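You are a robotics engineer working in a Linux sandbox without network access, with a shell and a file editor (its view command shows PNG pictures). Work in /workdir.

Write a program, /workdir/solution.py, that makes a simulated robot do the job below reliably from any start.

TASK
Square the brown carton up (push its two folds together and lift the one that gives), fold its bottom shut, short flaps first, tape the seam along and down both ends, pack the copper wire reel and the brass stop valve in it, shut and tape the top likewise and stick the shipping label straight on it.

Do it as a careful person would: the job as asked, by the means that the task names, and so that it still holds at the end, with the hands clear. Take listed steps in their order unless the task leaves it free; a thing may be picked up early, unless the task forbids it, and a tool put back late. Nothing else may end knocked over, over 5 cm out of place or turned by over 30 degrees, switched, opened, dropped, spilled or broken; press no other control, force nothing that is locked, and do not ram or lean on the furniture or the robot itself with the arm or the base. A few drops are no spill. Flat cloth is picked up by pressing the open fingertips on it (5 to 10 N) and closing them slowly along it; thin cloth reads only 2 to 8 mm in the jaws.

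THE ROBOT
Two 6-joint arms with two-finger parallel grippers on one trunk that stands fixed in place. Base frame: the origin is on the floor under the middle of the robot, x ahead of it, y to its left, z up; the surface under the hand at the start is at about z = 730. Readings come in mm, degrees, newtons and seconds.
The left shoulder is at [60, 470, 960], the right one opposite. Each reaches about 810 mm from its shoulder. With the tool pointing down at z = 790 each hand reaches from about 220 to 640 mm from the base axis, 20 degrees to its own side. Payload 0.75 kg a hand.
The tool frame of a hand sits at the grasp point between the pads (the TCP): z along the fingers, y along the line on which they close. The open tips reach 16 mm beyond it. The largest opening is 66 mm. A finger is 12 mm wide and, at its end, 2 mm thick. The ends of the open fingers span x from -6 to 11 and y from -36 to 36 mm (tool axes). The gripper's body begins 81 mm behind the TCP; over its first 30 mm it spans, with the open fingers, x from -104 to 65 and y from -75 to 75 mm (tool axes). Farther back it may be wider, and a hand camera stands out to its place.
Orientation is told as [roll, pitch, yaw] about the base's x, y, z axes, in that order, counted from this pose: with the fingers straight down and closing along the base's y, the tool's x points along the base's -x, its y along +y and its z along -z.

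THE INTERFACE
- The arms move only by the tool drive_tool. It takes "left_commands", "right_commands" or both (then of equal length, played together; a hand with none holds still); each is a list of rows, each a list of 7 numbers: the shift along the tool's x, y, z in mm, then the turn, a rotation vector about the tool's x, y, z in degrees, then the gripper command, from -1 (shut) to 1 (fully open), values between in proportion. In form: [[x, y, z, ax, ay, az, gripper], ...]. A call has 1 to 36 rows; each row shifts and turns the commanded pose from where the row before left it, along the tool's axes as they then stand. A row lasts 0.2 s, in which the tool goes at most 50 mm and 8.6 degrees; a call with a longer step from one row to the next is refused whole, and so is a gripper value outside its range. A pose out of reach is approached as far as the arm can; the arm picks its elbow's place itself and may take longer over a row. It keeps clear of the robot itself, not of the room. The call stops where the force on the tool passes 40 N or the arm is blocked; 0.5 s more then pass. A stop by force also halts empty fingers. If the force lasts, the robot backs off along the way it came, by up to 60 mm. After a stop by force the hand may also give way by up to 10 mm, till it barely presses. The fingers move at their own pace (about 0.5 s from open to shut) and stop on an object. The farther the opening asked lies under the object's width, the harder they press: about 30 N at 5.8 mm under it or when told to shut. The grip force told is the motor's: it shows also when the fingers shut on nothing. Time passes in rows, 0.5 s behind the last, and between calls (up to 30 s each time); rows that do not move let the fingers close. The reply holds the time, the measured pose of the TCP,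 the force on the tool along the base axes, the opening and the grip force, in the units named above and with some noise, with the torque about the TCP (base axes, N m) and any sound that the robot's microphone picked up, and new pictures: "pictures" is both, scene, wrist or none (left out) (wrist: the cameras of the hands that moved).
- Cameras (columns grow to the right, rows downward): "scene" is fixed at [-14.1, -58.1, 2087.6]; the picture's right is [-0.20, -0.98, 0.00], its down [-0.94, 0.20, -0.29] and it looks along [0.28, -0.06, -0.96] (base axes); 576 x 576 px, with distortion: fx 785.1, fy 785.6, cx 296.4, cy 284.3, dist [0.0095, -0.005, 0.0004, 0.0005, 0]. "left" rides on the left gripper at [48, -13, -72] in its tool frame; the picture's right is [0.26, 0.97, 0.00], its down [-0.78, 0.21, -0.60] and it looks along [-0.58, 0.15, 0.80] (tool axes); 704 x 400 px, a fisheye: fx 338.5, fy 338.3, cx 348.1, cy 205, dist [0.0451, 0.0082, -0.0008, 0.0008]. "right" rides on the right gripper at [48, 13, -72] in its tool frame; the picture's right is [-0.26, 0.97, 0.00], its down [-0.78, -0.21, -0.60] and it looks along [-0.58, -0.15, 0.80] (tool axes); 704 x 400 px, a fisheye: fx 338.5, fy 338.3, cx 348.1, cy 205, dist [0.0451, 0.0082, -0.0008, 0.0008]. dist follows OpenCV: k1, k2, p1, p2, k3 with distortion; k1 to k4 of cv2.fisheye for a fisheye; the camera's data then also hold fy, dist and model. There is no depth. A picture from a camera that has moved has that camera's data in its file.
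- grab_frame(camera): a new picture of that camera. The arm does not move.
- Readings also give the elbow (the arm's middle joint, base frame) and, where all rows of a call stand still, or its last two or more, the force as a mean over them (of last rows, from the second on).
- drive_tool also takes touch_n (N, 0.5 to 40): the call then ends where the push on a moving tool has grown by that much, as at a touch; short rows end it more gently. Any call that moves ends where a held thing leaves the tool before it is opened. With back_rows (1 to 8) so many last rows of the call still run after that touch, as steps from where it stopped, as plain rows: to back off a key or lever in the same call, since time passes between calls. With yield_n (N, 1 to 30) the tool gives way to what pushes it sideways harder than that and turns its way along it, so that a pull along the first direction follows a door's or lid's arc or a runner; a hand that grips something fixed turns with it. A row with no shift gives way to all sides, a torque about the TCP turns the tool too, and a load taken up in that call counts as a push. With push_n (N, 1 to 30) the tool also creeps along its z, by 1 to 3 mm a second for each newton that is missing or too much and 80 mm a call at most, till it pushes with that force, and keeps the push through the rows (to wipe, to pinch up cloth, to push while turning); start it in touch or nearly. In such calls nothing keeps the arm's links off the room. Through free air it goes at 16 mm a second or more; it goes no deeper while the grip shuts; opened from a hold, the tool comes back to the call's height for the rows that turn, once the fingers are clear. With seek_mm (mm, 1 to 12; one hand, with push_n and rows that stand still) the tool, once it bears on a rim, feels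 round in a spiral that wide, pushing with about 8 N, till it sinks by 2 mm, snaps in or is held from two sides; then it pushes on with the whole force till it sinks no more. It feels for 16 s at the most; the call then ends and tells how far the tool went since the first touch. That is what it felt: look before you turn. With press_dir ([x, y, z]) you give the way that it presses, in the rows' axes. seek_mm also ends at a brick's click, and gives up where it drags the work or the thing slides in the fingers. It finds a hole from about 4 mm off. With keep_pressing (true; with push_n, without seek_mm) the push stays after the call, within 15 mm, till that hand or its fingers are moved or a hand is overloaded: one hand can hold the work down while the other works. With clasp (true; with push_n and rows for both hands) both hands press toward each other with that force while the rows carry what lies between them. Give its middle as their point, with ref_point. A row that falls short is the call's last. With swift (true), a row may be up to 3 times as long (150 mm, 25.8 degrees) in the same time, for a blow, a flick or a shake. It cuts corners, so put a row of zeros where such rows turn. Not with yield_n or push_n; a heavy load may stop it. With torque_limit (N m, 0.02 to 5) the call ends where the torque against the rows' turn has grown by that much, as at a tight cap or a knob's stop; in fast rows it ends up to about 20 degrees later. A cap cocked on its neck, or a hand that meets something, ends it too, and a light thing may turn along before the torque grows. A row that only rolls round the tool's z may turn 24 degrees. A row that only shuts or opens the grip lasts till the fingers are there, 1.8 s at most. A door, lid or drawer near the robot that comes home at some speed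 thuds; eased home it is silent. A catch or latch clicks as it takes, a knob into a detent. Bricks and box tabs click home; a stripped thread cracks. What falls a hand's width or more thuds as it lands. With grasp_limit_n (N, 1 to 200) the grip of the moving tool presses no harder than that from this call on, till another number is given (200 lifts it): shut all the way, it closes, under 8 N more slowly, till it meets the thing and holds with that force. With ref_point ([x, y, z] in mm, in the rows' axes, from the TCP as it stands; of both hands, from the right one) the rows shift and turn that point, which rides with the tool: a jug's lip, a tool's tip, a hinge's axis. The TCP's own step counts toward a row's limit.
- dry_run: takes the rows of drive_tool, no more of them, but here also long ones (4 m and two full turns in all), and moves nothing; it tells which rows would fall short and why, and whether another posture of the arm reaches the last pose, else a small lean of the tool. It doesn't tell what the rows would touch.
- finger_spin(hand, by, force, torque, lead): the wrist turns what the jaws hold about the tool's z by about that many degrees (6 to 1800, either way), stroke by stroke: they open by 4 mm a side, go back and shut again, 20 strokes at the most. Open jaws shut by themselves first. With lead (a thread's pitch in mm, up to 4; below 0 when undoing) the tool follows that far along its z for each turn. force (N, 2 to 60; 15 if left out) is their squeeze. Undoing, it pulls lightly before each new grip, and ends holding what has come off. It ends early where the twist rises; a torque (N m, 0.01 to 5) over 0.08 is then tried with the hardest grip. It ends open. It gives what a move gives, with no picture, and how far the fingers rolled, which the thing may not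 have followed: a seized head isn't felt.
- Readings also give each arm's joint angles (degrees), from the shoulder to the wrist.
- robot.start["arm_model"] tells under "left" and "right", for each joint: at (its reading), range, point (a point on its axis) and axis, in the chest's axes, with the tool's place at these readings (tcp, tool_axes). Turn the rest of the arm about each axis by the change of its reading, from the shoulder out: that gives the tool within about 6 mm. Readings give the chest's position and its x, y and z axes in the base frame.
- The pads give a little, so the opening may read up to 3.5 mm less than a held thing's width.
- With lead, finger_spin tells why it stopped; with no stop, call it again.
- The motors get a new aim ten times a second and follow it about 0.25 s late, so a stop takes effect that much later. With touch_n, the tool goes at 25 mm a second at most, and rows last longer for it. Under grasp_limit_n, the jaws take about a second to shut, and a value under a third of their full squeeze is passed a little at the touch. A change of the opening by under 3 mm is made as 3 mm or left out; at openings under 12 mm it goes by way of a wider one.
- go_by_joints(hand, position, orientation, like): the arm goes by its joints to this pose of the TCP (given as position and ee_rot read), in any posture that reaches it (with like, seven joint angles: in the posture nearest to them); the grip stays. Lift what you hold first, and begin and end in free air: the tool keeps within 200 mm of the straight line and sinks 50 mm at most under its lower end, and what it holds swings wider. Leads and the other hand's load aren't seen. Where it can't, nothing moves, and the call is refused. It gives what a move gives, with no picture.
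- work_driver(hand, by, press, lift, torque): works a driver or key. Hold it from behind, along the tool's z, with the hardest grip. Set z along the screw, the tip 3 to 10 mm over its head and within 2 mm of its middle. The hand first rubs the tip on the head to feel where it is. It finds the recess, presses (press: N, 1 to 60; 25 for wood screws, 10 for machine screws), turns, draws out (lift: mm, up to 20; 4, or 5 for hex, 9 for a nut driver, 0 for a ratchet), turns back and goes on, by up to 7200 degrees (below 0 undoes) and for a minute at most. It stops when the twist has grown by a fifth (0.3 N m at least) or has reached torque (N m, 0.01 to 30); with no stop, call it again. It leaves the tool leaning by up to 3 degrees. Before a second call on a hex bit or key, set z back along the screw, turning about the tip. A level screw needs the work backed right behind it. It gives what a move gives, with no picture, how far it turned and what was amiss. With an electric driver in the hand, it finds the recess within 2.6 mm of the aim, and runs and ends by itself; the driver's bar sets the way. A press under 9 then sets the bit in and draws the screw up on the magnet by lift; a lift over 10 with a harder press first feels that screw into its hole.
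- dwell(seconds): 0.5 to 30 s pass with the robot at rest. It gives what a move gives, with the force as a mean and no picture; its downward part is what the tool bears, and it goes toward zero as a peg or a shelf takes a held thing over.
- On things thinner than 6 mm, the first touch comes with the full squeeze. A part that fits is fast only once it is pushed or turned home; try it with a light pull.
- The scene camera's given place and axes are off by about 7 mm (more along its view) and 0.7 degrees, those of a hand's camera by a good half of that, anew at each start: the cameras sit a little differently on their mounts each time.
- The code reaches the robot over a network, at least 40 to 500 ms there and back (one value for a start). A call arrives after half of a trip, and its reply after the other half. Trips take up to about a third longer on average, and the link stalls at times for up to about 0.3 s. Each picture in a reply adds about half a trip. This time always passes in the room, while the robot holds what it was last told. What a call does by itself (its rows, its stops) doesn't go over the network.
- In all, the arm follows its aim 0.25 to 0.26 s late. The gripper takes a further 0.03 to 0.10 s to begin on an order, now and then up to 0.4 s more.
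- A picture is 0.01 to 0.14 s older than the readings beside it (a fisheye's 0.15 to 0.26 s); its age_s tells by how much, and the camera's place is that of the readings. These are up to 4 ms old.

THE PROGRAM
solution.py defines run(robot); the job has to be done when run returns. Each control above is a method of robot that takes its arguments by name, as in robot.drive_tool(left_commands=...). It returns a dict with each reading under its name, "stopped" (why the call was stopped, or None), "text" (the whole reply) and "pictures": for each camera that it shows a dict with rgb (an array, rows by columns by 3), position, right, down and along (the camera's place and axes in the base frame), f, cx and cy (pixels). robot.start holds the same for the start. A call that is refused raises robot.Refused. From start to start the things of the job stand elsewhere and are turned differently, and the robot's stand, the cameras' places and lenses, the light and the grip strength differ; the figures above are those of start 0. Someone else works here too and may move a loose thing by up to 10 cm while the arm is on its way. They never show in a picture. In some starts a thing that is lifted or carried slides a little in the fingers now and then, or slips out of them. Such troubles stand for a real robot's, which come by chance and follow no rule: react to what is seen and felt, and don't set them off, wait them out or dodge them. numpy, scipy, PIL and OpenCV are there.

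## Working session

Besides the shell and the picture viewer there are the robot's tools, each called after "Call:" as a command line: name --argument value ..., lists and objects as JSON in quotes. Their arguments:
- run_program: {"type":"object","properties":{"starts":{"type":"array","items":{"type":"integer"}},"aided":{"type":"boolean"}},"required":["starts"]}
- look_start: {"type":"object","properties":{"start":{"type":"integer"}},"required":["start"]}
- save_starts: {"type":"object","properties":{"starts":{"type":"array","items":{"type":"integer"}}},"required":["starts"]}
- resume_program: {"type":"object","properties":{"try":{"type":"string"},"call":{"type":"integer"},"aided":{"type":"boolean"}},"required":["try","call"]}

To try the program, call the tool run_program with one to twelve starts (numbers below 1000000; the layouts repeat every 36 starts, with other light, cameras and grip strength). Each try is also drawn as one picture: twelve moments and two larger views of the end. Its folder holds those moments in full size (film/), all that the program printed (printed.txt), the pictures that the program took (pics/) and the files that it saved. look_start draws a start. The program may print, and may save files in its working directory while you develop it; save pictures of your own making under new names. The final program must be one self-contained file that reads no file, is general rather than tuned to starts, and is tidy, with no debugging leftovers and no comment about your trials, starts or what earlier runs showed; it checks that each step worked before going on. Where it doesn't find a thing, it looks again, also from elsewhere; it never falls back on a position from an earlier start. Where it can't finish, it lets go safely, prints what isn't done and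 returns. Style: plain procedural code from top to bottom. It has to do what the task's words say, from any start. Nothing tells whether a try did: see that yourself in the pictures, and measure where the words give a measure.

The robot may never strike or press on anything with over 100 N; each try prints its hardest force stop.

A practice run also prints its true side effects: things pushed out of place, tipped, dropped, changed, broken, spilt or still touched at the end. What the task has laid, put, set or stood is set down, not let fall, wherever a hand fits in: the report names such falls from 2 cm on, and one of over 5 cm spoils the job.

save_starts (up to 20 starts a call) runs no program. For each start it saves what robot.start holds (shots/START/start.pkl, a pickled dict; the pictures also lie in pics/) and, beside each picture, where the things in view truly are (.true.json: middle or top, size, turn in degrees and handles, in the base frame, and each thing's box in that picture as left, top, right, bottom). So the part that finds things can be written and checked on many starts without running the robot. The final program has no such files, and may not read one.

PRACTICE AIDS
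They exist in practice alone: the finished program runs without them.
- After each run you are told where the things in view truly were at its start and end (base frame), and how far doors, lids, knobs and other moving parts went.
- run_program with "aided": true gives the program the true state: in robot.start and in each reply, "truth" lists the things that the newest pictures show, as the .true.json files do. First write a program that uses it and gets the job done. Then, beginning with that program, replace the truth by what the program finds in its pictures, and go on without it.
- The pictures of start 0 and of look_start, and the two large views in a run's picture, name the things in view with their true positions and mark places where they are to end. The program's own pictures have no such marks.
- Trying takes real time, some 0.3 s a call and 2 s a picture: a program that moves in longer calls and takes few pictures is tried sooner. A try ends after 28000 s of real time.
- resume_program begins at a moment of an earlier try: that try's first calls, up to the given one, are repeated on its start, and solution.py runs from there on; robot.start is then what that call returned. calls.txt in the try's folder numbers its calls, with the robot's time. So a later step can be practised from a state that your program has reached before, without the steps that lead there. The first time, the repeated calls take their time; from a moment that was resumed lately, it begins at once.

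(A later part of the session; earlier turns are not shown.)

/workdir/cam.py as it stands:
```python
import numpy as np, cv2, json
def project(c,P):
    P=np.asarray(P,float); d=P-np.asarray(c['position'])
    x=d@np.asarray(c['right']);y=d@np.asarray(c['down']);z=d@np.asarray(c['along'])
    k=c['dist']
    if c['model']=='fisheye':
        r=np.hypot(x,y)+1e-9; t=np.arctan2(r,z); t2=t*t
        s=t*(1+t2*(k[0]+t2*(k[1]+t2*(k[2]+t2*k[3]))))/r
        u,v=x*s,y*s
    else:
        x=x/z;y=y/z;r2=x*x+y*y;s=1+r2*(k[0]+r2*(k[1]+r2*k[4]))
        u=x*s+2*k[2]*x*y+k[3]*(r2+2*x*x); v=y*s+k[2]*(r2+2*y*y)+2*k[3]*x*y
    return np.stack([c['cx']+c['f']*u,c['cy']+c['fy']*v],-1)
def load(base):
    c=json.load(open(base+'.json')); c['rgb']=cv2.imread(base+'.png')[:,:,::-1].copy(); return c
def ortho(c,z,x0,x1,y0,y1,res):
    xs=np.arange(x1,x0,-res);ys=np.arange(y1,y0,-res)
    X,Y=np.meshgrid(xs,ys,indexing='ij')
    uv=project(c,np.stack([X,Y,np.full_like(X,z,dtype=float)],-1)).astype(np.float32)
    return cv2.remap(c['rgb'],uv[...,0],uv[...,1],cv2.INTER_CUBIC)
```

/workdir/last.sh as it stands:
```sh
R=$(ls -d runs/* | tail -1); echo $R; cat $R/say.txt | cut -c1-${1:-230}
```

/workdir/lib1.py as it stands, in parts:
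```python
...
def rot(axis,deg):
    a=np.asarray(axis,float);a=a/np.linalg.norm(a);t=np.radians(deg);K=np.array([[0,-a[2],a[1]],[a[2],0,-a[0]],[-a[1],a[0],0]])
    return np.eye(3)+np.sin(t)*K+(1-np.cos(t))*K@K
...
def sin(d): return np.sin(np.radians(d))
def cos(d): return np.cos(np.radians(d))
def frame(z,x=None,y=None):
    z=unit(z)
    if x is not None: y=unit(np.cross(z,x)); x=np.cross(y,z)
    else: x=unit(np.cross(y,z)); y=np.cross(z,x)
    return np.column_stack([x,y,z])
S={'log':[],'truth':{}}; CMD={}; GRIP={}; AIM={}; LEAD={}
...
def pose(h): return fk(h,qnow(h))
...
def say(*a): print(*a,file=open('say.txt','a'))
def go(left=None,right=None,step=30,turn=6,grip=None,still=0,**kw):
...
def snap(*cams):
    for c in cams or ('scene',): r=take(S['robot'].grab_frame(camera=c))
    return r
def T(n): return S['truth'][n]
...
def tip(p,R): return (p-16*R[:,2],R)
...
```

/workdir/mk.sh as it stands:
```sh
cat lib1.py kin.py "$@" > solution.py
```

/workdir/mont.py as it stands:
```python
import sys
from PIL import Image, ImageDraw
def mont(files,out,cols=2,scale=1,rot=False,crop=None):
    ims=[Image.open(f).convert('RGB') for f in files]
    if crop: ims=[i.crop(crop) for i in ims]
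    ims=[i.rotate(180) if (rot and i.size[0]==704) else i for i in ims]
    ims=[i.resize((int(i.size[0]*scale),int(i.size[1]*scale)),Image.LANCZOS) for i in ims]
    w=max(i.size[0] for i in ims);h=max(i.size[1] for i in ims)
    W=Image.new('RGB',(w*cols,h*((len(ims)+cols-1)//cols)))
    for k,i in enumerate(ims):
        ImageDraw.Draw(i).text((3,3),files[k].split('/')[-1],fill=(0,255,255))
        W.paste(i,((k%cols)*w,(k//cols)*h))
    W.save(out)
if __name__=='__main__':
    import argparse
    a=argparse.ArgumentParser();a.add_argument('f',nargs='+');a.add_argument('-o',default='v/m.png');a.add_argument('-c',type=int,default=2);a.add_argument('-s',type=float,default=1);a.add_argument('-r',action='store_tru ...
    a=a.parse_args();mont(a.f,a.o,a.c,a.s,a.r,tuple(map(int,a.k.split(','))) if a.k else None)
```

View /workdir/v/m.png

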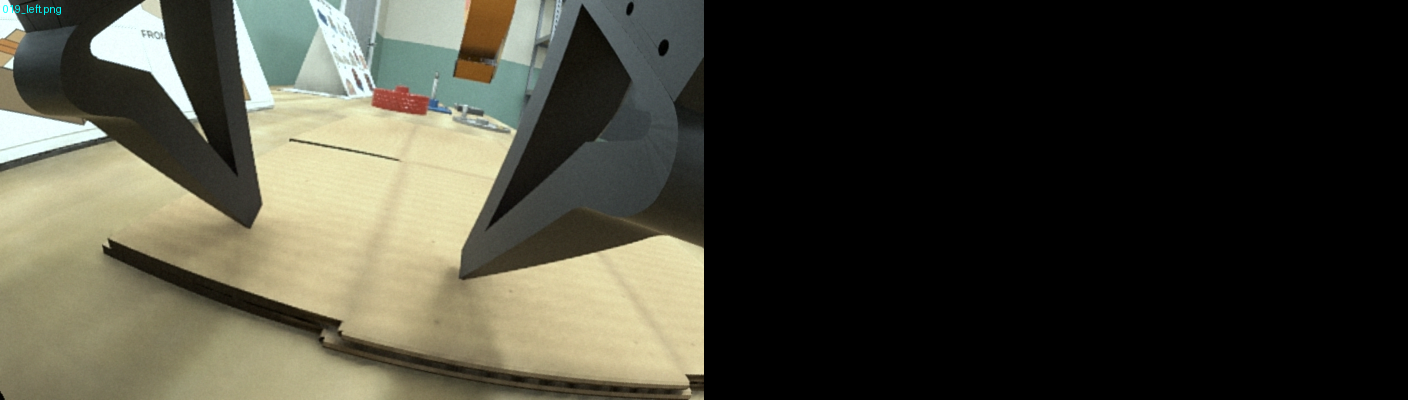

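```bash
cd /workdir && cat > e11.py <<'E'
def gun():
    t=T('red tape gun'); p,R=pose('right'); c=R.T@(t['centre']-p); h=R.T@(t['handles'][0]-p)
    return f"   gun {t['centre']} t{t['tilt']} {t['foot_top_z']} tool: c{c} h{h} w{S['r']['right_gripper_width']} M{S['r']['right_ft_torque']}"
def main(robot):
    S['watch']=['brown carton']
    piv=13.4; at=np.array([-sin(piv),0,cos(piv)]);bt=-Y;ct=np.array([-cos(piv),0,-sin(piv)]);G=np.column_stack([at,bt,ct]);roller=np.array([-31,18,110])+141*at+50*bt
    def gp(p,psi):
        a=rot(X,psi)@-Z; b=rot(X,psi)@-Y; R=np.column_stack([a,b,X])@G.T
        return (np.array(p,float)-R@roller,R)
    GRIP['right']=-1
    go(right=gp((400,-250,800),25),step=20,pictures='wrist');say(gun())
    RL=frame(-Y*.55-Z*.83+X*-.3,x=Y)
    go(left=tip(np.array([470,30,790]),RL));go(left=tip(np.array([470,30,737]),RL),step=10,pictures='wrist')
    go(right=gp((400,-60,800),25),step=20,pictures='both');say(gun());snap('left')
    for z in (770,762,755,750):
        go(right=gp((400,-60,z),25),step=5,pictures='wrist');say(gun())
    snap('left')
    for y in (-80,-110,-150):
        go(right=gp((400,y,750),25),step=5,pictures='wrist');say(gun())
    snap('left','scene')
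    for y,z in ((-160,775),(-190,795),(-220,815)):
        r=go(right=gp((400,y,z),25),step=5,pictures='wrist');say(gun());snap('left')
    snap('scene')
    say(r['text'])
E
sh mk.sh e11.py
```

```text
(no output)
```

Call:
resume_program --try "runs/017_start1" --call 11 --aided true

```text
start 1: the program ran to its end; ended at 51 s after 22 calls; force stops 0; side effects: carton left is still touched; carton gun is still touched; picture: runs/019_start1/film.png
truly, at the start (base frame, mm): brown carton middle [470.0, 20.0, 732.0], turned -90.0 degrees; copper wire reel middle [317.0, 237.0, 749.0], turned 128.0 degrees; brown carton inside top [425.0, 20.0, 808.0], turned -90.0 degrees; brass stop valve middle [433.0, 316.0, 750.0], turned -51.0 degrees; shipping label middle [565.0, 255.0, 805.0], turned -90.0 degrees; brown carton front bottom flap middle [381.0, 20.0, 732.0], turned to 0.0 degrees (shut 90.0, open 0.0); brown carton left bottom flap middle [385.0, 55.0, 738.0], turned to 0.0 degrees (shut 90.0, open 0.0); brown carton back bottom flap middle [381.0, -130.0, 741.0], turned to 0.0 degrees (shut 90.0, open 0.0); brown carton left wall middle [470.0, 55.0, 738.0], turned to 2.0 degrees (shut 90.0, open 0.0); brown carton back wall middle [470.0, -130.0, 741.0], turned to 178.0 degrees (shut 90.0, open 0.0); terminal block middle [407.0, 433.0, 748.0], turned -90.0 degrees; terminal cover middle [531.0, 436.0, 751.0], turned -90.0 degrees; brown carton left top flap middle [555.0, 55.0, 738.0], turned to 0.0 degrees (shut 90.0, open 0.0); brown carton front top flap middle [559.0, 20.0, 732.0], turned to 0.0 degrees (shut 90.0, open 0.0); shaft cap middle [469.0, 475.0, 746.0], turned -90.0 degrees; label feeder middle [591.0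, 255.0, 767.0], turned -90.0 degrees
truly, at the end (base frame, mm): copper wire reel middle [317.0, 237.0, 749.0], turned 128.0 degrees; brown carton inside top [433.0, 13.0, 808.0], turned -91.0 degrees; brass stop valve middle [433.0, 316.0, 750.0], turned -51.0 degrees; shipping label middle [565.0, 255.0, 805.0], turned -90.0 degrees; brown carton left wall middle [478.0, 47.0, 738.0], turned to 2.0 degrees (shut 90.0, open 0.0); brown carton left top flap middle [563.0, 45.0, 738.0], turned to 0.0 degrees (shut 90.0, open 0.0); brown carton front top flap middle [567.0, 10.0, 732.0], turned to 0.1 degrees (shut 90.0, open 0.0); brown carton left bottom flap middle [393.0, 48.0, 738.0], turned to 0.0 degrees (shut 90.0, open 0.0); brown carton front bottom flap middle [389.0, 13.0, 732.0], turned to 0.1 degrees (shut 90.0, open 0.0); red tape gun middle [399.0, -241.0, 958.0], turned 92.0 degrees; brown carton back wall middle [475.0, -138.0, 741.0], turned to 178.0 degrees (shut 90.0, open 0.0); brown carton back top flap middle [564.0, -140.0, 741.0], turned to 0.0 degrees (shut 90.0, open 0.0); brown carton back bottom flap middle [386.0, -137.0, 741.0], turned to 0.5 degrees (shut 90.0, open 0.0); label feeder middle [591.0, 255.0, 767.0], turned -90.0 degrees; carton leaflet middle [819.0, -45.0, 863.0], turned -90.0 degrees; speed knob middle [593.0, 420.0, 748.0], turned -90.0 degrees
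truly, parts that move: brown carton front bottom flap turns from 90 (shut) to 0 (open) degrees: 0 at the start, 0 to 0.1 on the way, 0.1 at the end; brown carton left bottom flap turns from 90 (shut) to 0 (open) degrees: 0 at the start, 0 to 0 on the way, 0 at the end; brown carton back bottom flap turns from 90 (shut) to 0 (open) degrees: 0 at the start, 0 to 0.5 on the way, 0.5 at the end; brown carton left wall turns from 90 (shut) to 0 (open) degrees: 2 at the start, 2 to 2 on the way, 2 at the end; brown carton back wall turns from 90 (shut) to 0 (open) degrees: 178 at the start, 178 to 178 on the way, 178 at the end; brown carton left top flap turns from 90 (shut) to 0 (open) degrees: 0 at the start, 0 to 0 on the way, 0 at the end; brown carton front top flap turns from 90 (shut) to 0 (open) degrees: 0 at the start, 0 to 0.1 on the way, 0.1 at the end; brown carton back top flap turns from 90 (shut) to 0 (open) degrees: 0 at the start, 0 to 0 on the way, 0 at the end
```

```bash
cd /workdir && sh last.sh | head -34; python3 mont.py $(ls $(ls -d runs/* | tail -1)/pics/*left.png | tail -n 6) -r
```

```text
runs/019_start1
#1 23.7  |r [ 395. -329. 1045.] e[ 1. -3. -4.] F[ 8.  1. -3.] w22  lw=2
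   gun [400.0, -271.0, 945.0] t91 [779.0, 1111.0] tool: c[-30.  17. 109.] h[-9. -0. 17.] w21.7 M[-0.46, 0.11, 0.04]
#2 25.6  |l [475.  38. 803.] e[ 1.  3. -1.] F[-9.  6.  2.] w66  lw=2
#3 27.5  |l [475.  38. 750.] e[10. -5. 21.] F[-9.  8. 19.] w64  lw=2
#4 30.2  |r [ 395. -139. 1045.] e[-3.  1. -7.] F[-7. -4. -6.] w22  lw=2
   gun [395.0, -77.0, 942.0] t90 [776.0, 1108.0] tool: c[-29.  17. 109.] h[-7.  1. 17.] w21.7 M[-0.37, 0.0, 0.03]
#6 32.7  |r [ 395. -139. 1015.] e[-3.  1. -7.] F[ 1.  1. -2.] w22  lw=2
   gun [395.0, -77.0, 913.0] t90 [747.0, 1078.0] tool: c[-28.  17. 108.] h[-8.  0. 18.] w21.7 M[-0.48, 0.03, 0.06]
#7 33.9  |r [ 395. -139. 1007.] e[-3.  0. -6.] F[-0. -1. -2.] w22  lw=2
   gun [395.0, -77.0, 905.0] t90 [739.0, 1071.0] tool: c[-28.  17. 109.] h[-7. -0. 18.] w21.7 M[-0.45, 0.1, 0.04]
#8 35.0  |r [ 395. -139. 1000.] e[-2.  2. -1.] F[-2. -0.  3.] w22  lw=2
   gun [396.0, -74.0, 904.0] t90 [738.0, 1069.0] tool: c[-28.  17. 108.] h[-7.  1. 17.] w21.7 M[0.09, -0.15, -0.08]
#9 36.1  |r [ 395. -139.  995.] e[-2.  3.  3.] F[2. 0. 9.] w22  lw=2
   gun [396.0, -72.0, 904.0] t90 [738.0, 1069.0] tool: c[-28.  18. 108.] h[-7.  0. 17.] w21.7 M[0.13, 0.14, 0.08]
#11 38.1  |r [ 395. -159.  995.] e[0. 2. 2.] F[7. 5. 4.] w22  lw=2
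   gun [399.0, -92.0, 904.0] t90 [738.0, 1069.0] tool: c[-28.  19. 108.] h[-8.  1. 18.] w21.7 M[0.42, -0.08, -0.05]
#12 40.4  |r [ 395. -189.  995.] e[-1.  2.  2.] F[3. 3. 0.] w22  lw=2
   gun [397.0, -122.0, 904.0] t90 [738.0, 1069.0] tool: c[-28.  19. 108.] h[-8. -0. 17.] w21.7 M[0.41, -0.26, -0.09]
#13 42.7  |r [ 395. -229.  995.] e[-0.  1.  2.] F[6. 4. 3.] w22  lw=2
   gun [399.0, -163.0, 904.0] t89 [738.0, 1069.0] tool: c[-29.  19. 108.] h[-8.  1. 18.] w21.7 M[0.51, -0.11, -0.12]
#16 45.1  |r [ 395. -239. 1020.] e[ 1. -4. -9.] F[ 2.  1. -8.] w22  lw=2
   gun [399.0, -182.0, 915.0] t91 [749.0, 1081.0] tool: c[-29.  18. 108.] h[-8.  1. 17.] w21.7 M[-0.22, -0.08, -0.11]
#18 47.6  |r [ 395. -269. 1040.] e[ 1. -4. -8.] F[ 2.  1. -8.] w22  lw=2
   gun [399.0, -211.0, 936.0] t91 [770.0, 1102.0] tool: c[-29.  18. 109.] h[-8.  1. 17.] w21.7 M[-0.2, -0.08, -0.1]
#20 50.4  |r [ 395. -299. 1060.] e[ 1. -5. -7.] F[ 1.  1. -8.] w22  lw=2
   gun [399.0, -241.0, 958.0] t91 [792.0, 1124.0] tool: c[-29.  18. 108.] h[-8. -0. 17.] w21.7 M[-0.2, -0.09, -0.07]
time_s: 50.4
left_position: [484.5, 33.0, 765.8]
left_ee_rot: [-20.6, -32.4, -80.4]
left_force: [-1.7, 2.4, 16.2]
left_ft_torque: [0.14, -0.2, 0.02]
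left_gripper_width: 64.7
left_gripper_force: 0.0
```

View /workdir/v/m.png

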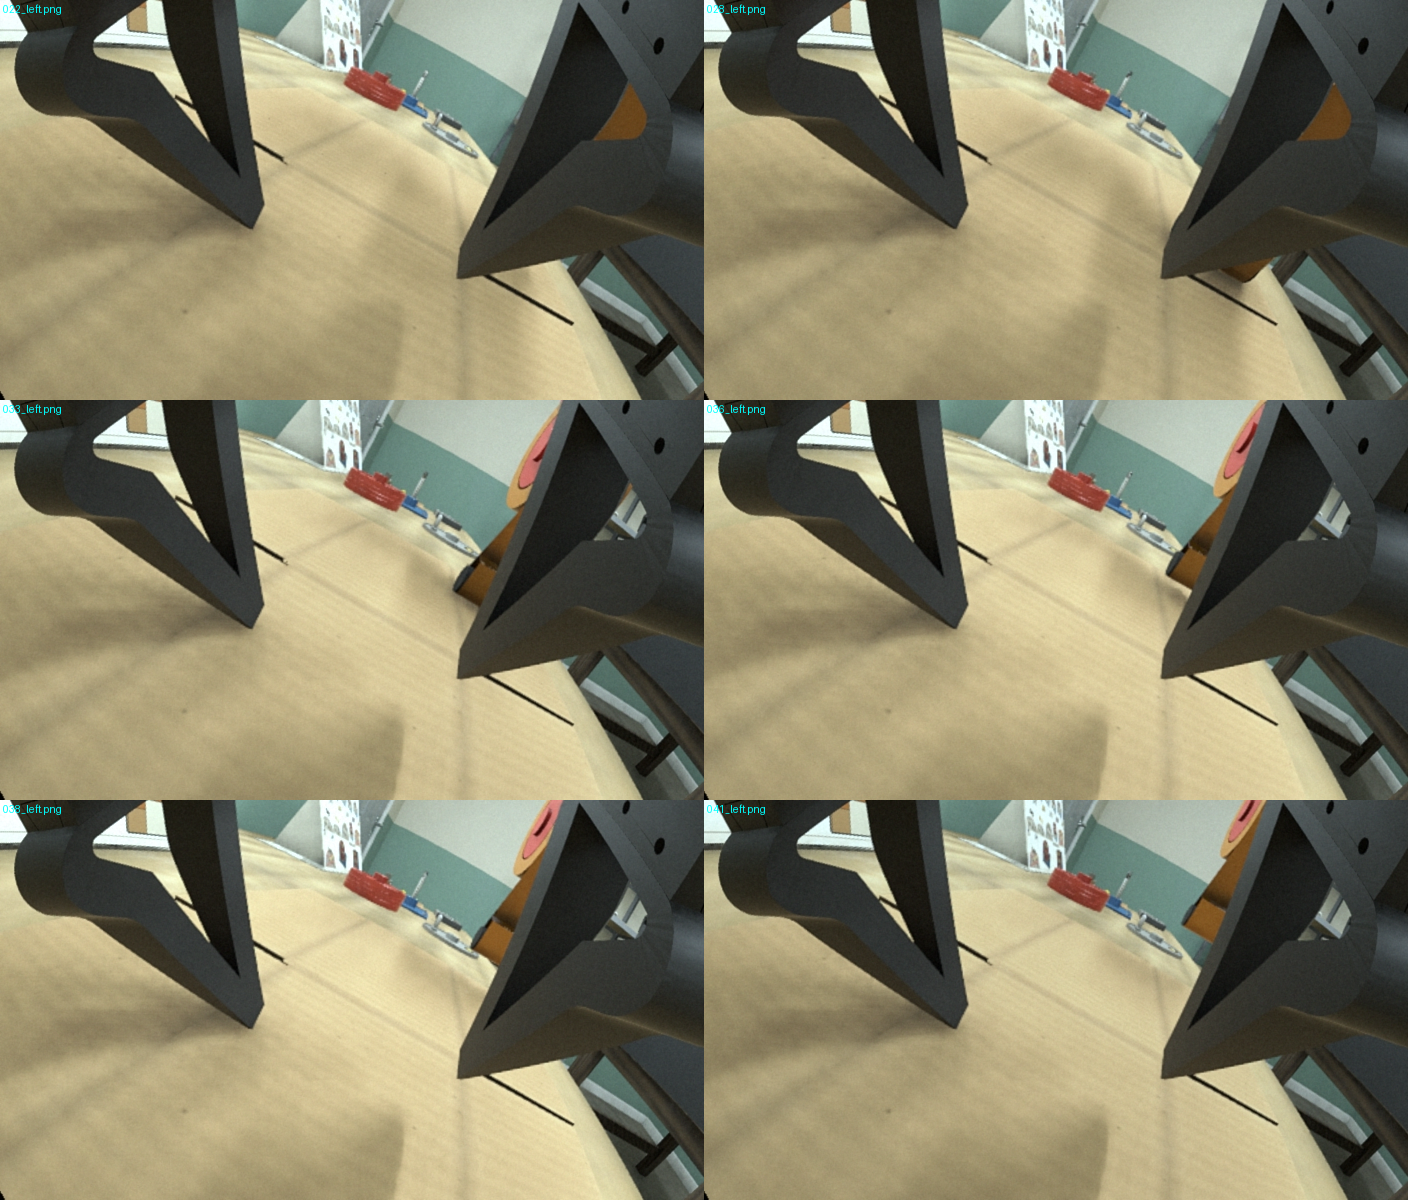

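```bash
cd /workdir && ls runs/019_start1/pics/*scene.png | tail -2; ls v/; cat > t.py <<'E'
exec(open('dv.py').read())
import cv2
im=cv2.imread(sorted(glob.glob('runs/019_start1/pics/*scene.png'))[-1])
im=cv2.resize(im[150:400,250:576],None,fx=3,fy=3,interpolation=cv2.INTER_CUBIC)
cv2.imwrite('v/m.png',im)
E
python3 t.py
```

```text
runs/019_start1/pics/034_scene.png
runs/019_start1/pics/042_scene.png
all0.png
all1.png
all2.png
all3.png
m.png
o0.png
o1.png
s0.png
```

View /workdir/v/m.png

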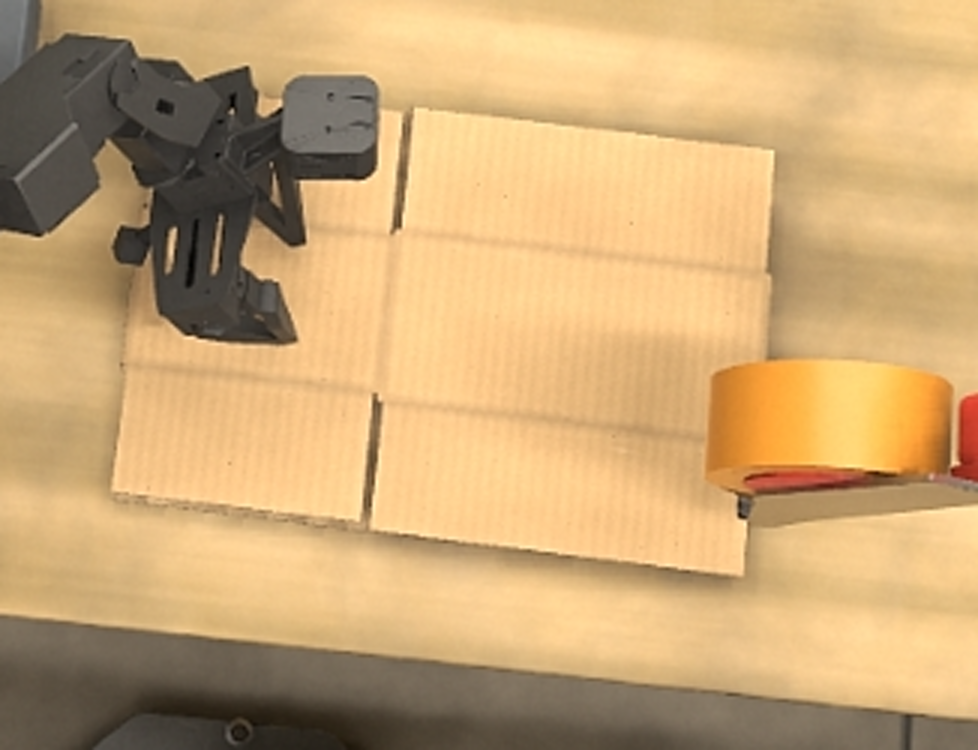

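```bash
cd /workdir && cat > t.py <<'E'
exec(open('dv.py').read())
best=[]
for run in ['runs/005_start1','runs/004_start1','runs/003_start0','runs/005_start0']:
    for f in sorted(glob.glob(run+'/pics/*.png')):
        print(f,end=' ')
E
python3 t.py | fold -w 200 | head -20; python3 mont.py runs/003_start0/pics/*.png -r -s .5 -c 4
```

```text
runs/005_start1/pics/000_left.png runs/005_start1/pics/000_right.png runs/005_start1/pics/000_scene.png runs/005_start1/pics/002_right.png runs/005_start1/pics/002_scene.png runs/005_start1/pics/003_l
eft.png runs/005_start1/pics/004_left.png runs/005_start1/pics/006_left.png runs/005_start1/pics/007_left.png runs/005_start1/pics/009_left.png runs/005_start1/pics/011_left.png runs/005_start1/pics/0
12_left.png runs/005_start1/pics/014_left.png runs/005_start1/pics/015_left.png runs/005_start1/pics/016_left.png runs/005_start1/pics/018_left.png runs/005_start1/pics/020_left.png runs/005_start1/pi
cs/022_left.png runs/005_start1/pics/023_left.png runs/005_start1/pics/025_left.png runs/005_start1/pics/026_left.png runs/005_start1/pics/028_left.png runs/005_start1/pics/029_left.png runs/005_start
1/pics/031_left.png runs/005_start1/pics/034_left.png runs/005_start1/pics/040_right.png runs/005_start1/pics/043_right.png runs/005_start1/pics/044_right.png runs/005_start1/pics/045_right.png runs/0
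05_start1/pics/046_right.png runs/005_start1/pics/048_right.png runs/005_start1/pics/049_right.png runs/005_start1/pics/051_right.png runs/005_start1/pics/054_right.png runs/005_start1/pics/055_right.
png runs/005_start1/pics/057_right.png runs/005_start1/pics/058_right.png runs/005_start1/pics/060_right.png runs/005_start1/pics/061_right.png runs/005_start1/pics/062_right.png runs/005_start1/pics/
064_right.png runs/005_start1/pics/065_right.png runs/005_start1/pics/066_right.png runs/005_start1/pics/068_right.png runs/005_start1/pics/069_right.png runs/004_start1/pics/000_left.png runs/004_sta
rt1/pics/000_right.png runs/004_start1/pics/000_scene.png runs/004_start1/pics/001_left.png runs/004_start1/pics/001_right.png runs/004_start1/pics/001_scene.png runs/004_start1/pics/005_right.png run
s/004_start1/pics/005_scene.png runs/004_start1/pics/011_right.png runs/004_start1/pics/015_right.png runs/004_start1/pics/024_scene.png runs/004_start1/pics/025_left.png runs/004_start1/pics/026_righ
t.png runs/003_start0/pics/000_left.png runs/003_start0/pics/000_right.png runs/003_start0/pics/000_scene.png runs/003_start0/pics/005_right.png runs/003_start0/pics/005_scene.png runs/003_start0/pics
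/006_right.png runs/003_start0/pics/007_right.png runs/003_start0/pics/009_right.png runs/003_start0/pics/010_right.png runs/003_start0/pics/010_scene.png runs/003_start0/pics/011_right.png runs/003_s
tart0/pics/012_right.png runs/003_start0/pics/014_left.png runs/003_start0/pics/015_left.png runs/003_start0/pics/015_scene.png runs/005_start0/pics/000_left.png runs/005_start0/pics/000_right.png run
s/005_start0/pics/000_scene.png runs/005_start0/pics/003_right.png runs/005_start0/pics/003_scene.png runs/005_start0/pics/004_left.png runs/005_start0/pics/005_left.png runs/005_start0/pics/007_left.
png runs/005_start0/pics/008_left.png runs/005_start0/pics/010_left.png runs/005_start0/pics/012_left.png runs/005_start0/pics/013_left.png runs/005_start0/pics/015_left.png runs/005_start0/pics/016_l
eft.png runs/005_start0/pics/018_left.png runs/005_start0/pics/020_left.png runs/005_start0/pics/022_left.png runs/005_start0/pics/024_left.png runs/005_start0/pics/025_left.png runs/005_start0/pics/0
27_left.png runs/005_start0/pics/028_left.png runs/005_start0/pics/030_left.png runs/005_start0/pics/031_left.png runs/005_start0/pics/033_left.png runs/005_start0/pics/036_left.png runs/005_start0/pi
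cs/042_right.png runs/005_start0/pics/045_right.png runs/005_start0/pics/046_right.png runs/005_start0/pics/047_right.png runs/005_start0/pics/049_right.png runs/005_start0/pics/050_right.png runs/005
_start0/pics/052_right.png runs/005_start0/pics/053_right.png runs/005_start0/pics/056_right.png runs/005_start0/pics/058_right.png runs/005_start0/pics/059_right.png runs/005_start0/pics/061_right.pn
g runs/005_start0/pics/062_right.png runs/005_start0/pics/063_right.png runs/005_start0/pics/065_right.png runs/005_start0/pics/066_right.png runs/005_start0/pics/068_right.png runs/005_start0/pics/06
```

View /workdir/v/m.png

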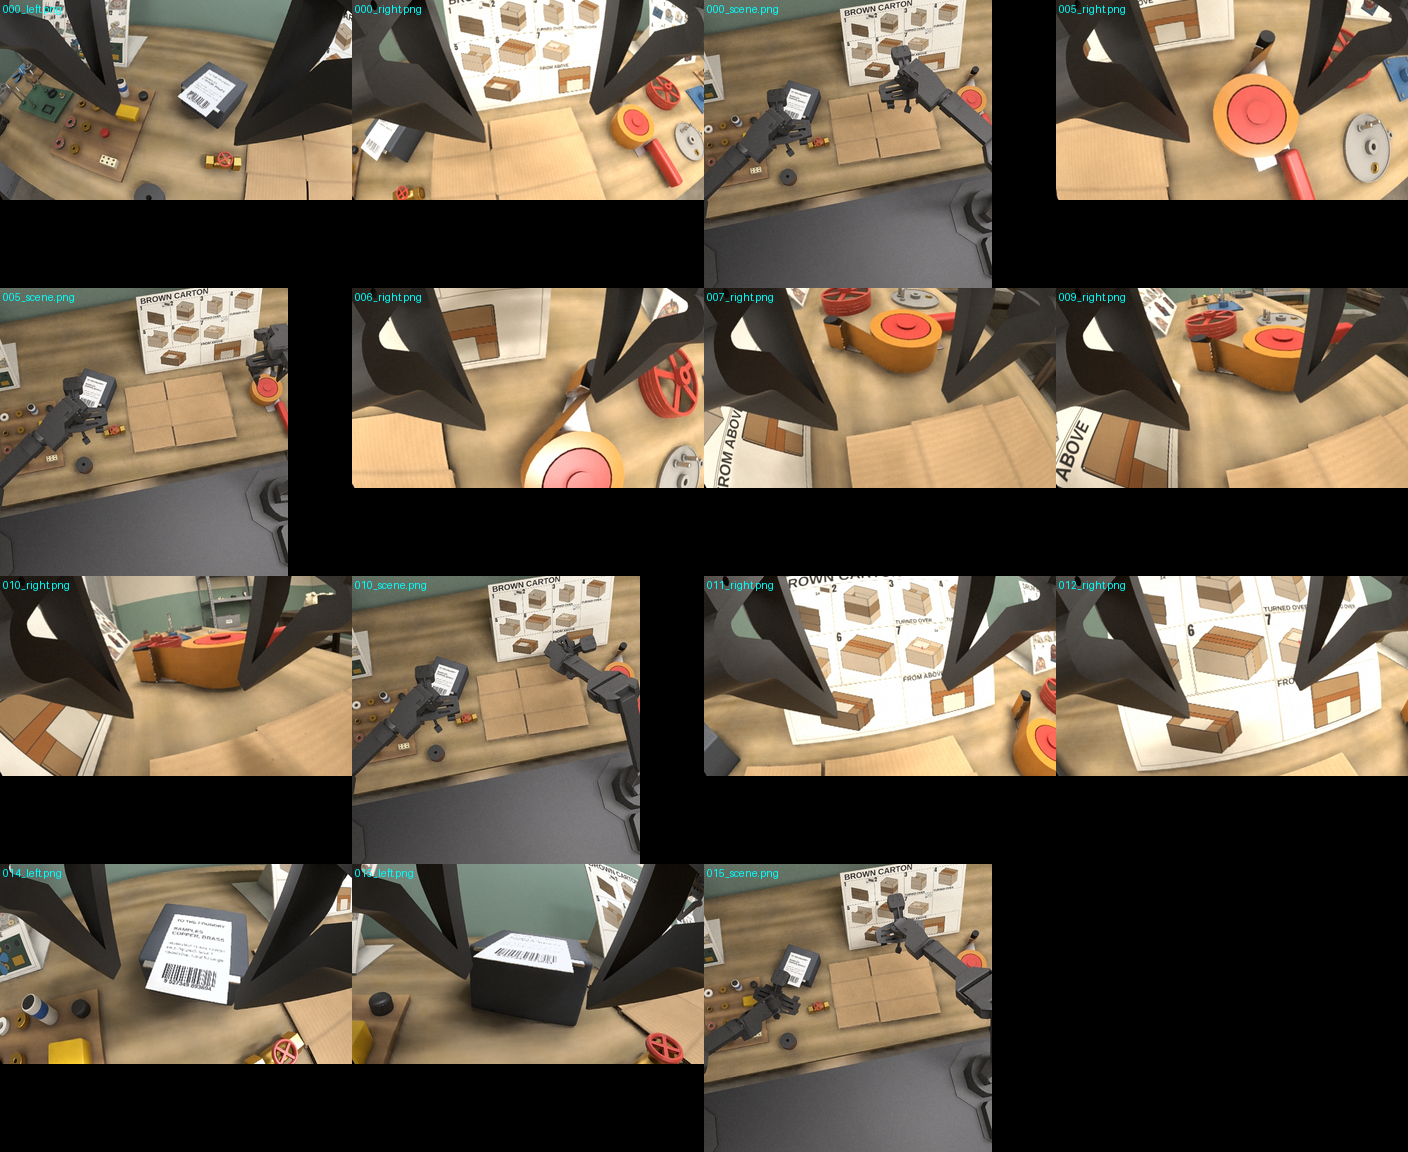

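```bash
cd /workdir && cat > e11.py <<'E'
def gun():
    t=T('red tape gun'); p,R=pose('right'); c=R.T@(t['centre']-p); h=R.T@(t['handles'][0]-p)
    return f"   gun {t['centre']} t{t['tilt']} {t['foot_top_z']} tool: c{c} h{h} w{S['r']['right_gripper_width']} M{S['r']['right_ft_torque']}"
def main(robot):
    S['watch']=['brown carton']
    piv=13.4; at=np.array([-sin(piv),0,cos(piv)]);bt=-Y;ct=np.array([-cos(piv),0,-sin(piv)]);G=np.column_stack([at,bt,ct]);roller=np.array([-29,18,109])+141*at+50*bt
    def gp(p,psi,b=-Y):
        c=np.cross(Z,b); M=rot(c,psi); R=np.column_stack([M@-Z,M@b,c])@G.T
        return (np.array(p,float)-R@roller,R)
    GRIP['right']=-1
    go(right=gp((440,-200,810),45),step=20)
    RL=frame(-Y*.6-Z*.8,x=Y)
    go(left=tip(np.array([465,80,790]),RL));go(left=tip(np.array([465,80,740]),RL),step=10,pictures='wrist')
    for psi,zz in ((45,744),(70,735),(30,738)):
        go(right=gp((465,-50,790),psi),step=20)
        go(right=gp((465,-50,zz),psi),step=5,still=4,pictures='wrist',tag=f'press {psi}');say(gun())
        go(right=gp((465,-130,zz),psi),step=5,pictures='wrist');say(gun())
        r=go(right=gp((465,-170,800),psi),step=5,pictures='wrist');snap('left')
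    go(right=gp((380,-250,810),0),step=20)
    go(right=[gp((380,-250,810),0,rot(Z,-t)@-Y) for t in (45,90,135,180)],step=20)
    for psi,zz in ((-38,744),(-20,740),(0,740)):
        go(right=gp((450,-200,790),psi,Y),step=20)
        go(right=gp((450,-200,zz),psi,Y),step=5,still=4,pictures='wrist',tag=f'press {psi}');say(gun())
        go(right=gp((450,-140,zz),psi,Y),step=5,pictures='wrist');say(gun())
        r=go(right=gp((450,-120,800),psi,Y),step=5,pictures='wrist');snap('left')
    snap('scene')
E
sh mk.sh e11.py
```

```text
(no output)
```

Call:
resume_program --try "runs/017_start1" --call 11 --aided true

```text
start 1: the program ran to its end; ended at 73 s after 20 calls; force stops 0; side effects: carton left is still touched; carton gun is still touched; picture: runs/020_start1/film.png
truly, at the start (base frame, mm): brown carton middle [470.0, 20.0, 732.0], turned -90.0 degrees; copper wire reel middle [317.0, 237.0, 749.0], turned 128.0 degrees; brown carton inside top [425.0, 20.0, 808.0], turned -90.0 degrees; brass stop valve middle [433.0, 316.0, 750.0], turned -51.0 degrees; shipping label middle [565.0, 255.0, 805.0], turned -90.0 degrees; brown carton front bottom flap middle [381.0, 20.0, 732.0], turned to 0.0 degrees (shut 90.0, open 0.0); brown carton left bottom flap middle [385.0, 55.0, 738.0], turned to 0.0 degrees (shut 90.0, open 0.0); brown carton back bottom flap middle [381.0, -130.0, 741.0], turned to 0.0 degrees (shut 90.0, open 0.0); brown carton left wall middle [470.0, 55.0, 738.0], turned to 2.0 degrees (shut 90.0, open 0.0); brown carton back wall middle [470.0, -130.0, 741.0], turned to 178.0 degrees (shut 90.0, open 0.0); terminal block middle [407.0, 433.0, 748.0], turned -90.0 degrees; terminal cover middle [531.0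, 436.0, 751.0], turned -90.0 degrees; brown carton left top flap middle [555.0, 55.0, 738.0], turned to 0.0 degrees (shut 90.0, open 0.0); brown carton front top flap middle [559.0, 20.0, 732.0], turned to 0.0 degrees (shut 90.0, open 0.0); shaft cap middle [469.0, 475.0, 746.0], turned -90.0 degrees; label feeder middle [591.0, 255.0, 767.0], turned -90.0 degrees
truly, at the end (base frame, mm): brown carton middle [473.0, 17.0, 732.0], turned -90.0 degrees; copper wire reel middle [317.0, 237.0, 749.0], turned 128.0 degrees; brown carton inside top [428.0, 17.0, 808.0], turned -90.0 degrees; brass stop valve middle [433.0, 316.0, 750.0], turned -51.0 degrees; shipping label middle [565.0, 255.0, 805.0], turned -90.0 degrees; brown carton left wall middle [473.0, 52.0, 738.0], turned to 2.0 degrees (shut 90.0, open 0.0); brown carton left bottom flap middle [388.0, 52.0, 738.0], turned to 0.0 degrees (shut 90.0, open 0.0); brown carton left top flap middle [558.0, 52.0, 738.0], turned to 0.0 degrees (shut 90.0, open 0.0); brown carton front bottom flap middle [384.0, 17.0, 732.0], turned to 0.0 degrees (shut 90.0, open 0.0); brown carton front top flap middle [562.0, 17.0, 732.0], turned to 0.0 degrees (shut 90.0, open 0.0); red tape gun middle [379.0, -201.0, 945.0], turned -81.0 degrees; label feeder middle [591.0, 255.0, 767.0], turned -90.0 degrees; brown carton back wall middle [473.0, -133.0, 741.0], turned to 178.0 degrees (shut 90.0, open 0.0); brown carton back bottom flap middle [384.0, -133.0, 741.0], turned to 0.0 degrees (shut 90.0, open 0.0); brown carton back top flap middle [562.0, -133.0, 741.0], turned to 0.0 degrees (shut 90.0, open 0.0); terminal block middle [407.0, 433.0, 748.0], turned -90.0 degrees
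truly, parts that move: brown carton front bottom flap turns from 90 (shut) to 0 (open) degrees: 0 at the start, 0 to 0 on the way, 0 at the end; brown carton left bottom flap turns from 90 (shut) to 0 (open) degrees: 0 at the start, 0 to 0 on the way, 0 at the end; brown carton back bottom flap turns from 90 (shut) to 0 (open) degrees: 0 at the start, 0 to 0 on the way, 0 at the end; brown carton left wall turns from 90 (shut) to 0 (open) degrees: 2 at the start, 2 to 2 on the way, 2 at the end; brown carton back wall turns from 90 (shut) to 0 (open) degrees: 178 at the start, 178 to 178 on the way, 178 at the end; brown carton left top flap turns from 90 (shut) to 0 (open) degrees: 0 at the start, 0 to 0 on the way, 0 at the end; brown carton front top flap turns from 90 (shut) to 0 (open) degrees: 0 at the start, 0 to 0 on the way, 0 at the end; brown carton back top flap turns from 90 (shut) to 0 (open) degrees: 0 at the start, 0 to 0 on the way, 0 at the end
```

```bash
cd /workdir && sh last.sh | grep -v "^#.*s  |" | cut -c1-150; python3 mont.py $(ls $(ls -d runs/* | tail -1)/pics/*left.png | tail -n 6) -r
```

```text
runs/020_start1
#1 23.7  |r [ 437. -357. 1012.] e[ 1. -4. -6.] F[ 8. -1. -4.] w22  lw=2 rw=2
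#2 25.8  |l [465.  90. 803.] e[1. 2. 0.] F[1. 1. 2.] w66  lw=2 rw=2
#3 27.6  |l [465.  90. 753.] e[ 6. -1.  6.] F[-5.  6. 10.] w66  lw=2 rton[472.  18. 732.]y-90t0 rw=2
#4 30.0  |r [ 462. -207.  992.] e[-4.  0. -7.] F[-7. -2. -4.] w22  lw=2 rton[472.  18. 732.]y-90t0 rw=2
#5 33.4 press 45 |r [ 462. -207.  946.] e[0. 4. 5.] F[ 2. -1.  6.] w22  lw=2 rton[472.  17. 732.]y-90t0
   gun [464.0, -109.0, 887.0] t90 [737.0, 1037.0] tool: c[-28.  19. 108.] h[-8.  0. 18.] w21.7 M[0.66, 0.16, 0.11]
#6 37.4  |r [ 462. -287.  946.] e[-1.  1.  2.] F[7. 2. 1.] w22  lw=2 rton[472.  17. 732.]y-90t0 rw=2
   gun [464.0, -191.0, 886.0] t90 [738.0, 1035.0] tool: c[-28.  21. 108.] h[-8. -0. 18.] w21.9 M[0.7, -0.1, -0.17]
#7 40.9  |r [ 462. -327. 1002.] e[-0. -4. -9.] F[ 2.  1. -7.] w22  lw=2 rton[473.  17. 732.]y-90t0 rw=2
#9 43.1  |r [ 462. -278.  907.] e[-2.  1. -4.] F[ 0.  1. -2.] w22  lw=2 rton[473.  17. 732.]y-90t0 rw=2
#10 47.0 press 70 |r [ 462. -278.  852.] e[4. 4. 5.] F[-4. -1.  5.] w22  lw=2 rton[473.  17. 732.]y-90t0 rw=2
   gun [466.0, -162.0, 841.0] t90 [740.0, 943.0] tool: c[-25.  22. 108.] h[-7. -1. 18.] w22.1 M[0.81, 0.13, 0.18]
#11 50.9  |r [ 462. -358.  852.] e[1. 2. 3.] F[-5.  3.  3.] w22  lw=2 rton[473.  17. 732.]y-90t0 rw=2
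   gun [463.0, -243.0, 840.0] t90 [740.0, 941.0] tool: c[-26.  23. 108.] h[-7. -1. 18.] w22.1 M[0.74, -0.1, -0.17]
#12 54.9  |r [ 462. -398.  917.] e[-2. -1. -8.] F[ 1.  0. -9.] w22  lw=2 rton[473.  17. 732.]y-90t0
#14 58.8  |r [ 462. -149. 1026.] e[-1. -0. -7.] F[-9. -5. -7.] w22  lw=2 rton[473.  17. 732.]y-90t0 rw=2
#15 62.5 press 30 |r [ 462. -149.  974.] e[1. 5. 5.] F[ 3. -0.  9.] w22  lw=2 rton[473.  17. 732.]y-90t0
   gun [464.0, -64.0, 898.0] t90 [737.0, 1059.0] tool: c[-26.  27. 108.] h[-7.  0. 18.] w22.4 M[0.58, 0.0, 0.06]
#16 66.7  |r [ 462. -229.  974.] e[0. 2. 4.] F[6. 3. 3.] w23  lw=2 rton[473.  17. 732.]y-90t0
   gun [464.0, -146.0, 898.0] t90 [738.0, 1058.0] tool: c[-27.  29. 106.] h[-8.  0. 17.] w22.6 M[0.83, -0.2, -0.11]
#17 70.4  |r [ 462. -269. 1036.] e[  0.  -5. -10.] F[ 1.  1. -8.] w22  lw=2 rton[473.  17. 732.]y-90t0
#19 72.6  |r [ 377. -218. 1064.] e[-2.  2. -5.] F[-6. -3. -7.] w22  lw=2 rton[473.  17. 732.]y-90t0
ERROR unreachable right [ 399. -273. 1064.] [   0.   13. -146.] [ 30.  -3.  93.   1.  76. 176.] from [ 29.  -2.  93.   3.  76. 169.]
```

View /workdir/v/m.png

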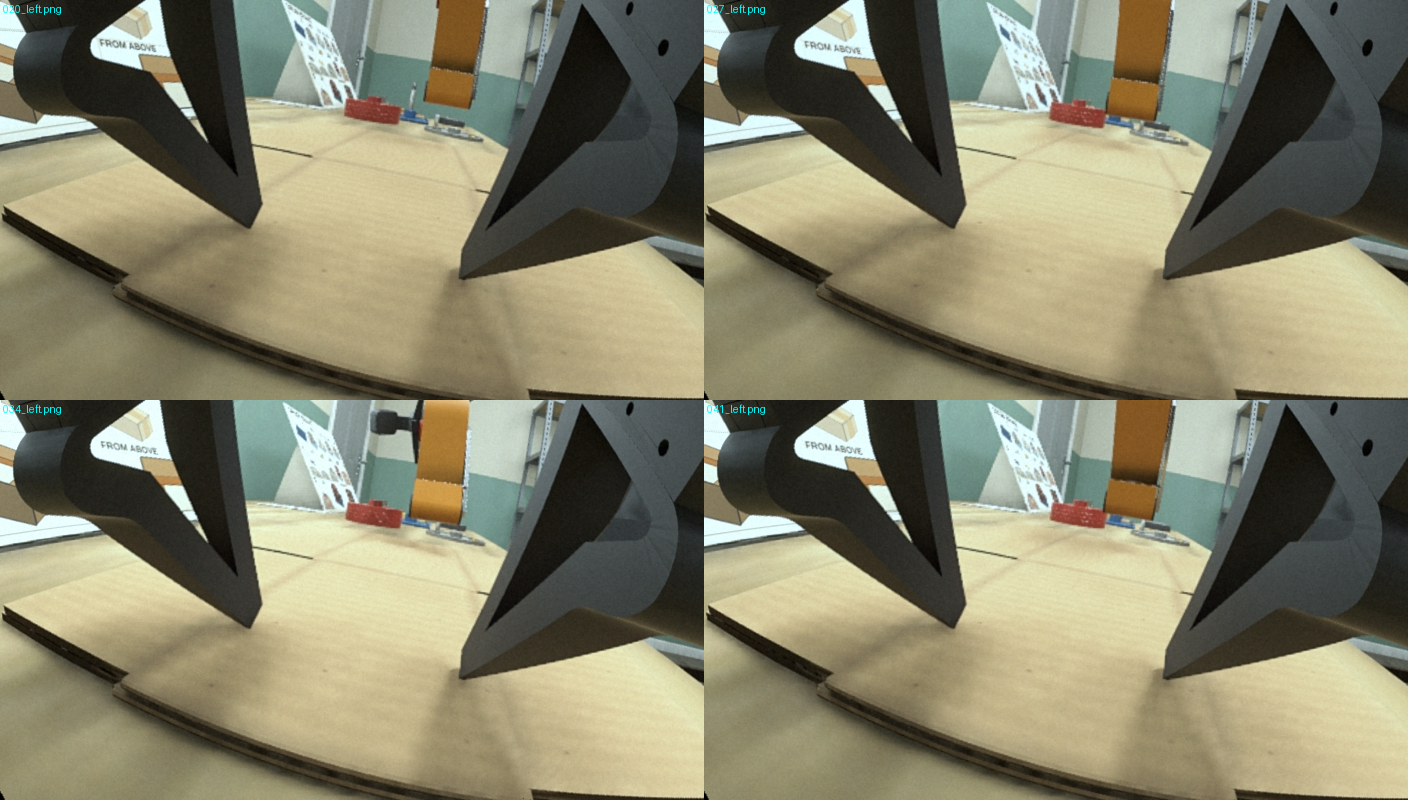

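```bash
cd /workdir && python3 - <<'E'
s=open('e11.py').read()
s=s[:s.index("    go(right=gp((440,-200,810),45)")]
s+='''    go(right=gp((400,-300,810),0),step=20)
    go(right=[gp((400,-300,810),0,rot(Z,t)@-Y) for t in (45,90)],step=20)
    RL=frame(-Y*.6-Z*.8,x=Y)
    go(left=tip(np.array([465,0,790]),RL));go(left=tip(np.array([465,0,744]),RL),step=10,pictures='wrist')
    for psi,zz in ((-46,748),(-35,746),(-15,744)):
        go(right=gp((400,-170,790),psi,X),step=20)
        go(right=gp((400,-170,zz),psi,X),step=5,still=4,pictures='wrist',tag=f'press {psi}');say(gun());snap('left')
        go(right=gp((460,-170,zz),psi+8,X),step=5,pictures='wrist');say(gun())
        r=go(right=gp((480,-170,800),psi+8,X),step=5,pictures='wrist');snap('left')
    snap('scene')
'''
open('e11b.py','w').write(s)
E
sh mk.sh e11b.py
```

```text
(no output)
```

Call:
resume_program --try "runs/017_start1" --call 11 --aided true

```text
start 1: the program ran to its end; ended at 72 s after 23 calls; force stops 0; side effects: carton left is still touched; carton gun is still touched; picture: runs/021_start1/film.png
truly, at the start (base frame, mm): brown carton middle [470.0, 20.0, 732.0], turned -90.0 degrees; copper wire reel middle [317.0, 237.0, 749.0], turned 128.0 degrees; brown carton inside top [425.0, 20.0, 808.0], turned -90.0 degrees; brass stop valve middle [433.0, 316.0, 750.0], turned -51.0 degrees; shipping label middle [565.0, 255.0, 805.0], turned -90.0 degrees; brown carton front bottom flap middle [381.0, 20.0, 732.0], turned to 0.0 degrees (shut 90.0, open 0.0); brown carton left bottom flap middle [385.0, 55.0, 738.0], turned to 0.0 degrees (shut 90.0, open 0.0); brown carton back bottom flap middle [381.0, -130.0, 741.0], turned to 0.0 degrees (shut 90.0,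 open 0.0); brown carton left wall middle [470.0, 55.0, 738.0], turned to 2.0 degrees (shut 90.0, open 0.0); brown carton back wall middle [470.0, -130.0, 741.0], turned to 178.0 degrees (shut 90.0, open 0.0); terminal block middle [407.0, 433.0, 748.0], turned -90.0 degrees; terminal cover middle [531.0, 436.0, 751.0], turned -90.0 degrees; brown carton left top flap middle [555.0, 55.0, 738.0], turned to 0.0 degrees (shut 90.0, open 0.0); brown carton front top flap middle [559.0, 20.0, 732.0], turned to 0.0 degrees (shut 90.0, open 0.0); shaft cap middle [469.0, 475.0, 746.0], turned -90.0 degrees; label feeder middle [591.0, 255.0, 767.0], turned -90.0 degrees
truly, at the end (base frame, mm): copper wire reel middle [317.0, 237.0, 749.0], turned 128.0 degrees; brown carton inside top [429.0, 17.0, 808.0], turned -90.0 degrees; brass stop valve middle [433.0, 316.0, 750.0], turned -51.0 degrees; shipping label middle [565.0, 255.0, 805.0], turned -90.0 degrees; brown carton left wall middle [473.0, 52.0, 738.0], turned to 2.0 degrees (shut 90.0, open 0.0); brown carton front bottom flap middle [385.0, 17.0, 732.0], turned to 0.1 degrees (shut 90.0, open 0.0); brown carton front top flap middle [562.0, 17.0, 732.0], turned to 0.0 degrees (shut 90.0, open 0.0); brown carton left bottom flap middle [389.0, 52.0, 738.0], turned to 0.0 degrees (shut 90.0, open 0.0); brown carton left top flap middle [558.0, 52.0, 738.0], turned to 0.0 degrees (shut 90.0, open 0.0); red tape gun middle [419.0, -172.0, 929.0], turned -4.0 degrees; brown carton back wall middle [473.0, -133.0, 741.0], turned to 178.0 degrees (shut 90.0, open 0.0); brown carton back bottom flap middle [385.0, -133.0, 741.0], turned to 0.4 degrees (shut 90.0, open 0.0); brown carton back top flap middle [562.0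, -133.0, 741.0], turned to 0.0 degrees (shut 90.0, open 0.0); label feeder middle [591.0, 255.0, 767.0], turned -90.0 degrees; carton leaflet middle [819.0, -45.0, 863.0], turned -90.0 degrees; speed knob middle [593.0, 420.0, 748.0], turned -90.0 degrees
truly, parts that move: brown carton front bottom flap turns from 90 (shut) to 0 (open) degrees: 0 at the start, 0 to 0.1 on the way, 0.1 at the end; brown carton left bottom flap turns from 90 (shut) to 0 (open) degrees: 0 at the start, 0 to 0 on the way, 0 at the end; brown carton back bottom flap turns from 90 (shut) to 0 (open) degrees: 0 at the start, 0 to 0.5 on the way, 0.4 at the end; brown carton left wall turns from 90 (shut) to 0 (open) degrees: 2 at the start, 2 to 2 on the way, 2 at the end; brown carton back wall turns from 90 (shut) to 0 (open) degrees: 178 at the start, 178 to 178 on the way, 178 at the end; brown carton left top flap turns from 90 (shut) to 0 (open) degrees: 0 at the start, 0 to 0 on the way, 0 at the end; brown carton front top flap turns from 90 (shut) to 0 (open) degrees: 0 at the start, 0 to 0 on the way, 0 at the end; brown carton back top flap turns from 90 (shut) to 0 (open) degrees: 0 at the start, 0 to 0 on the way, 0 at the end
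```

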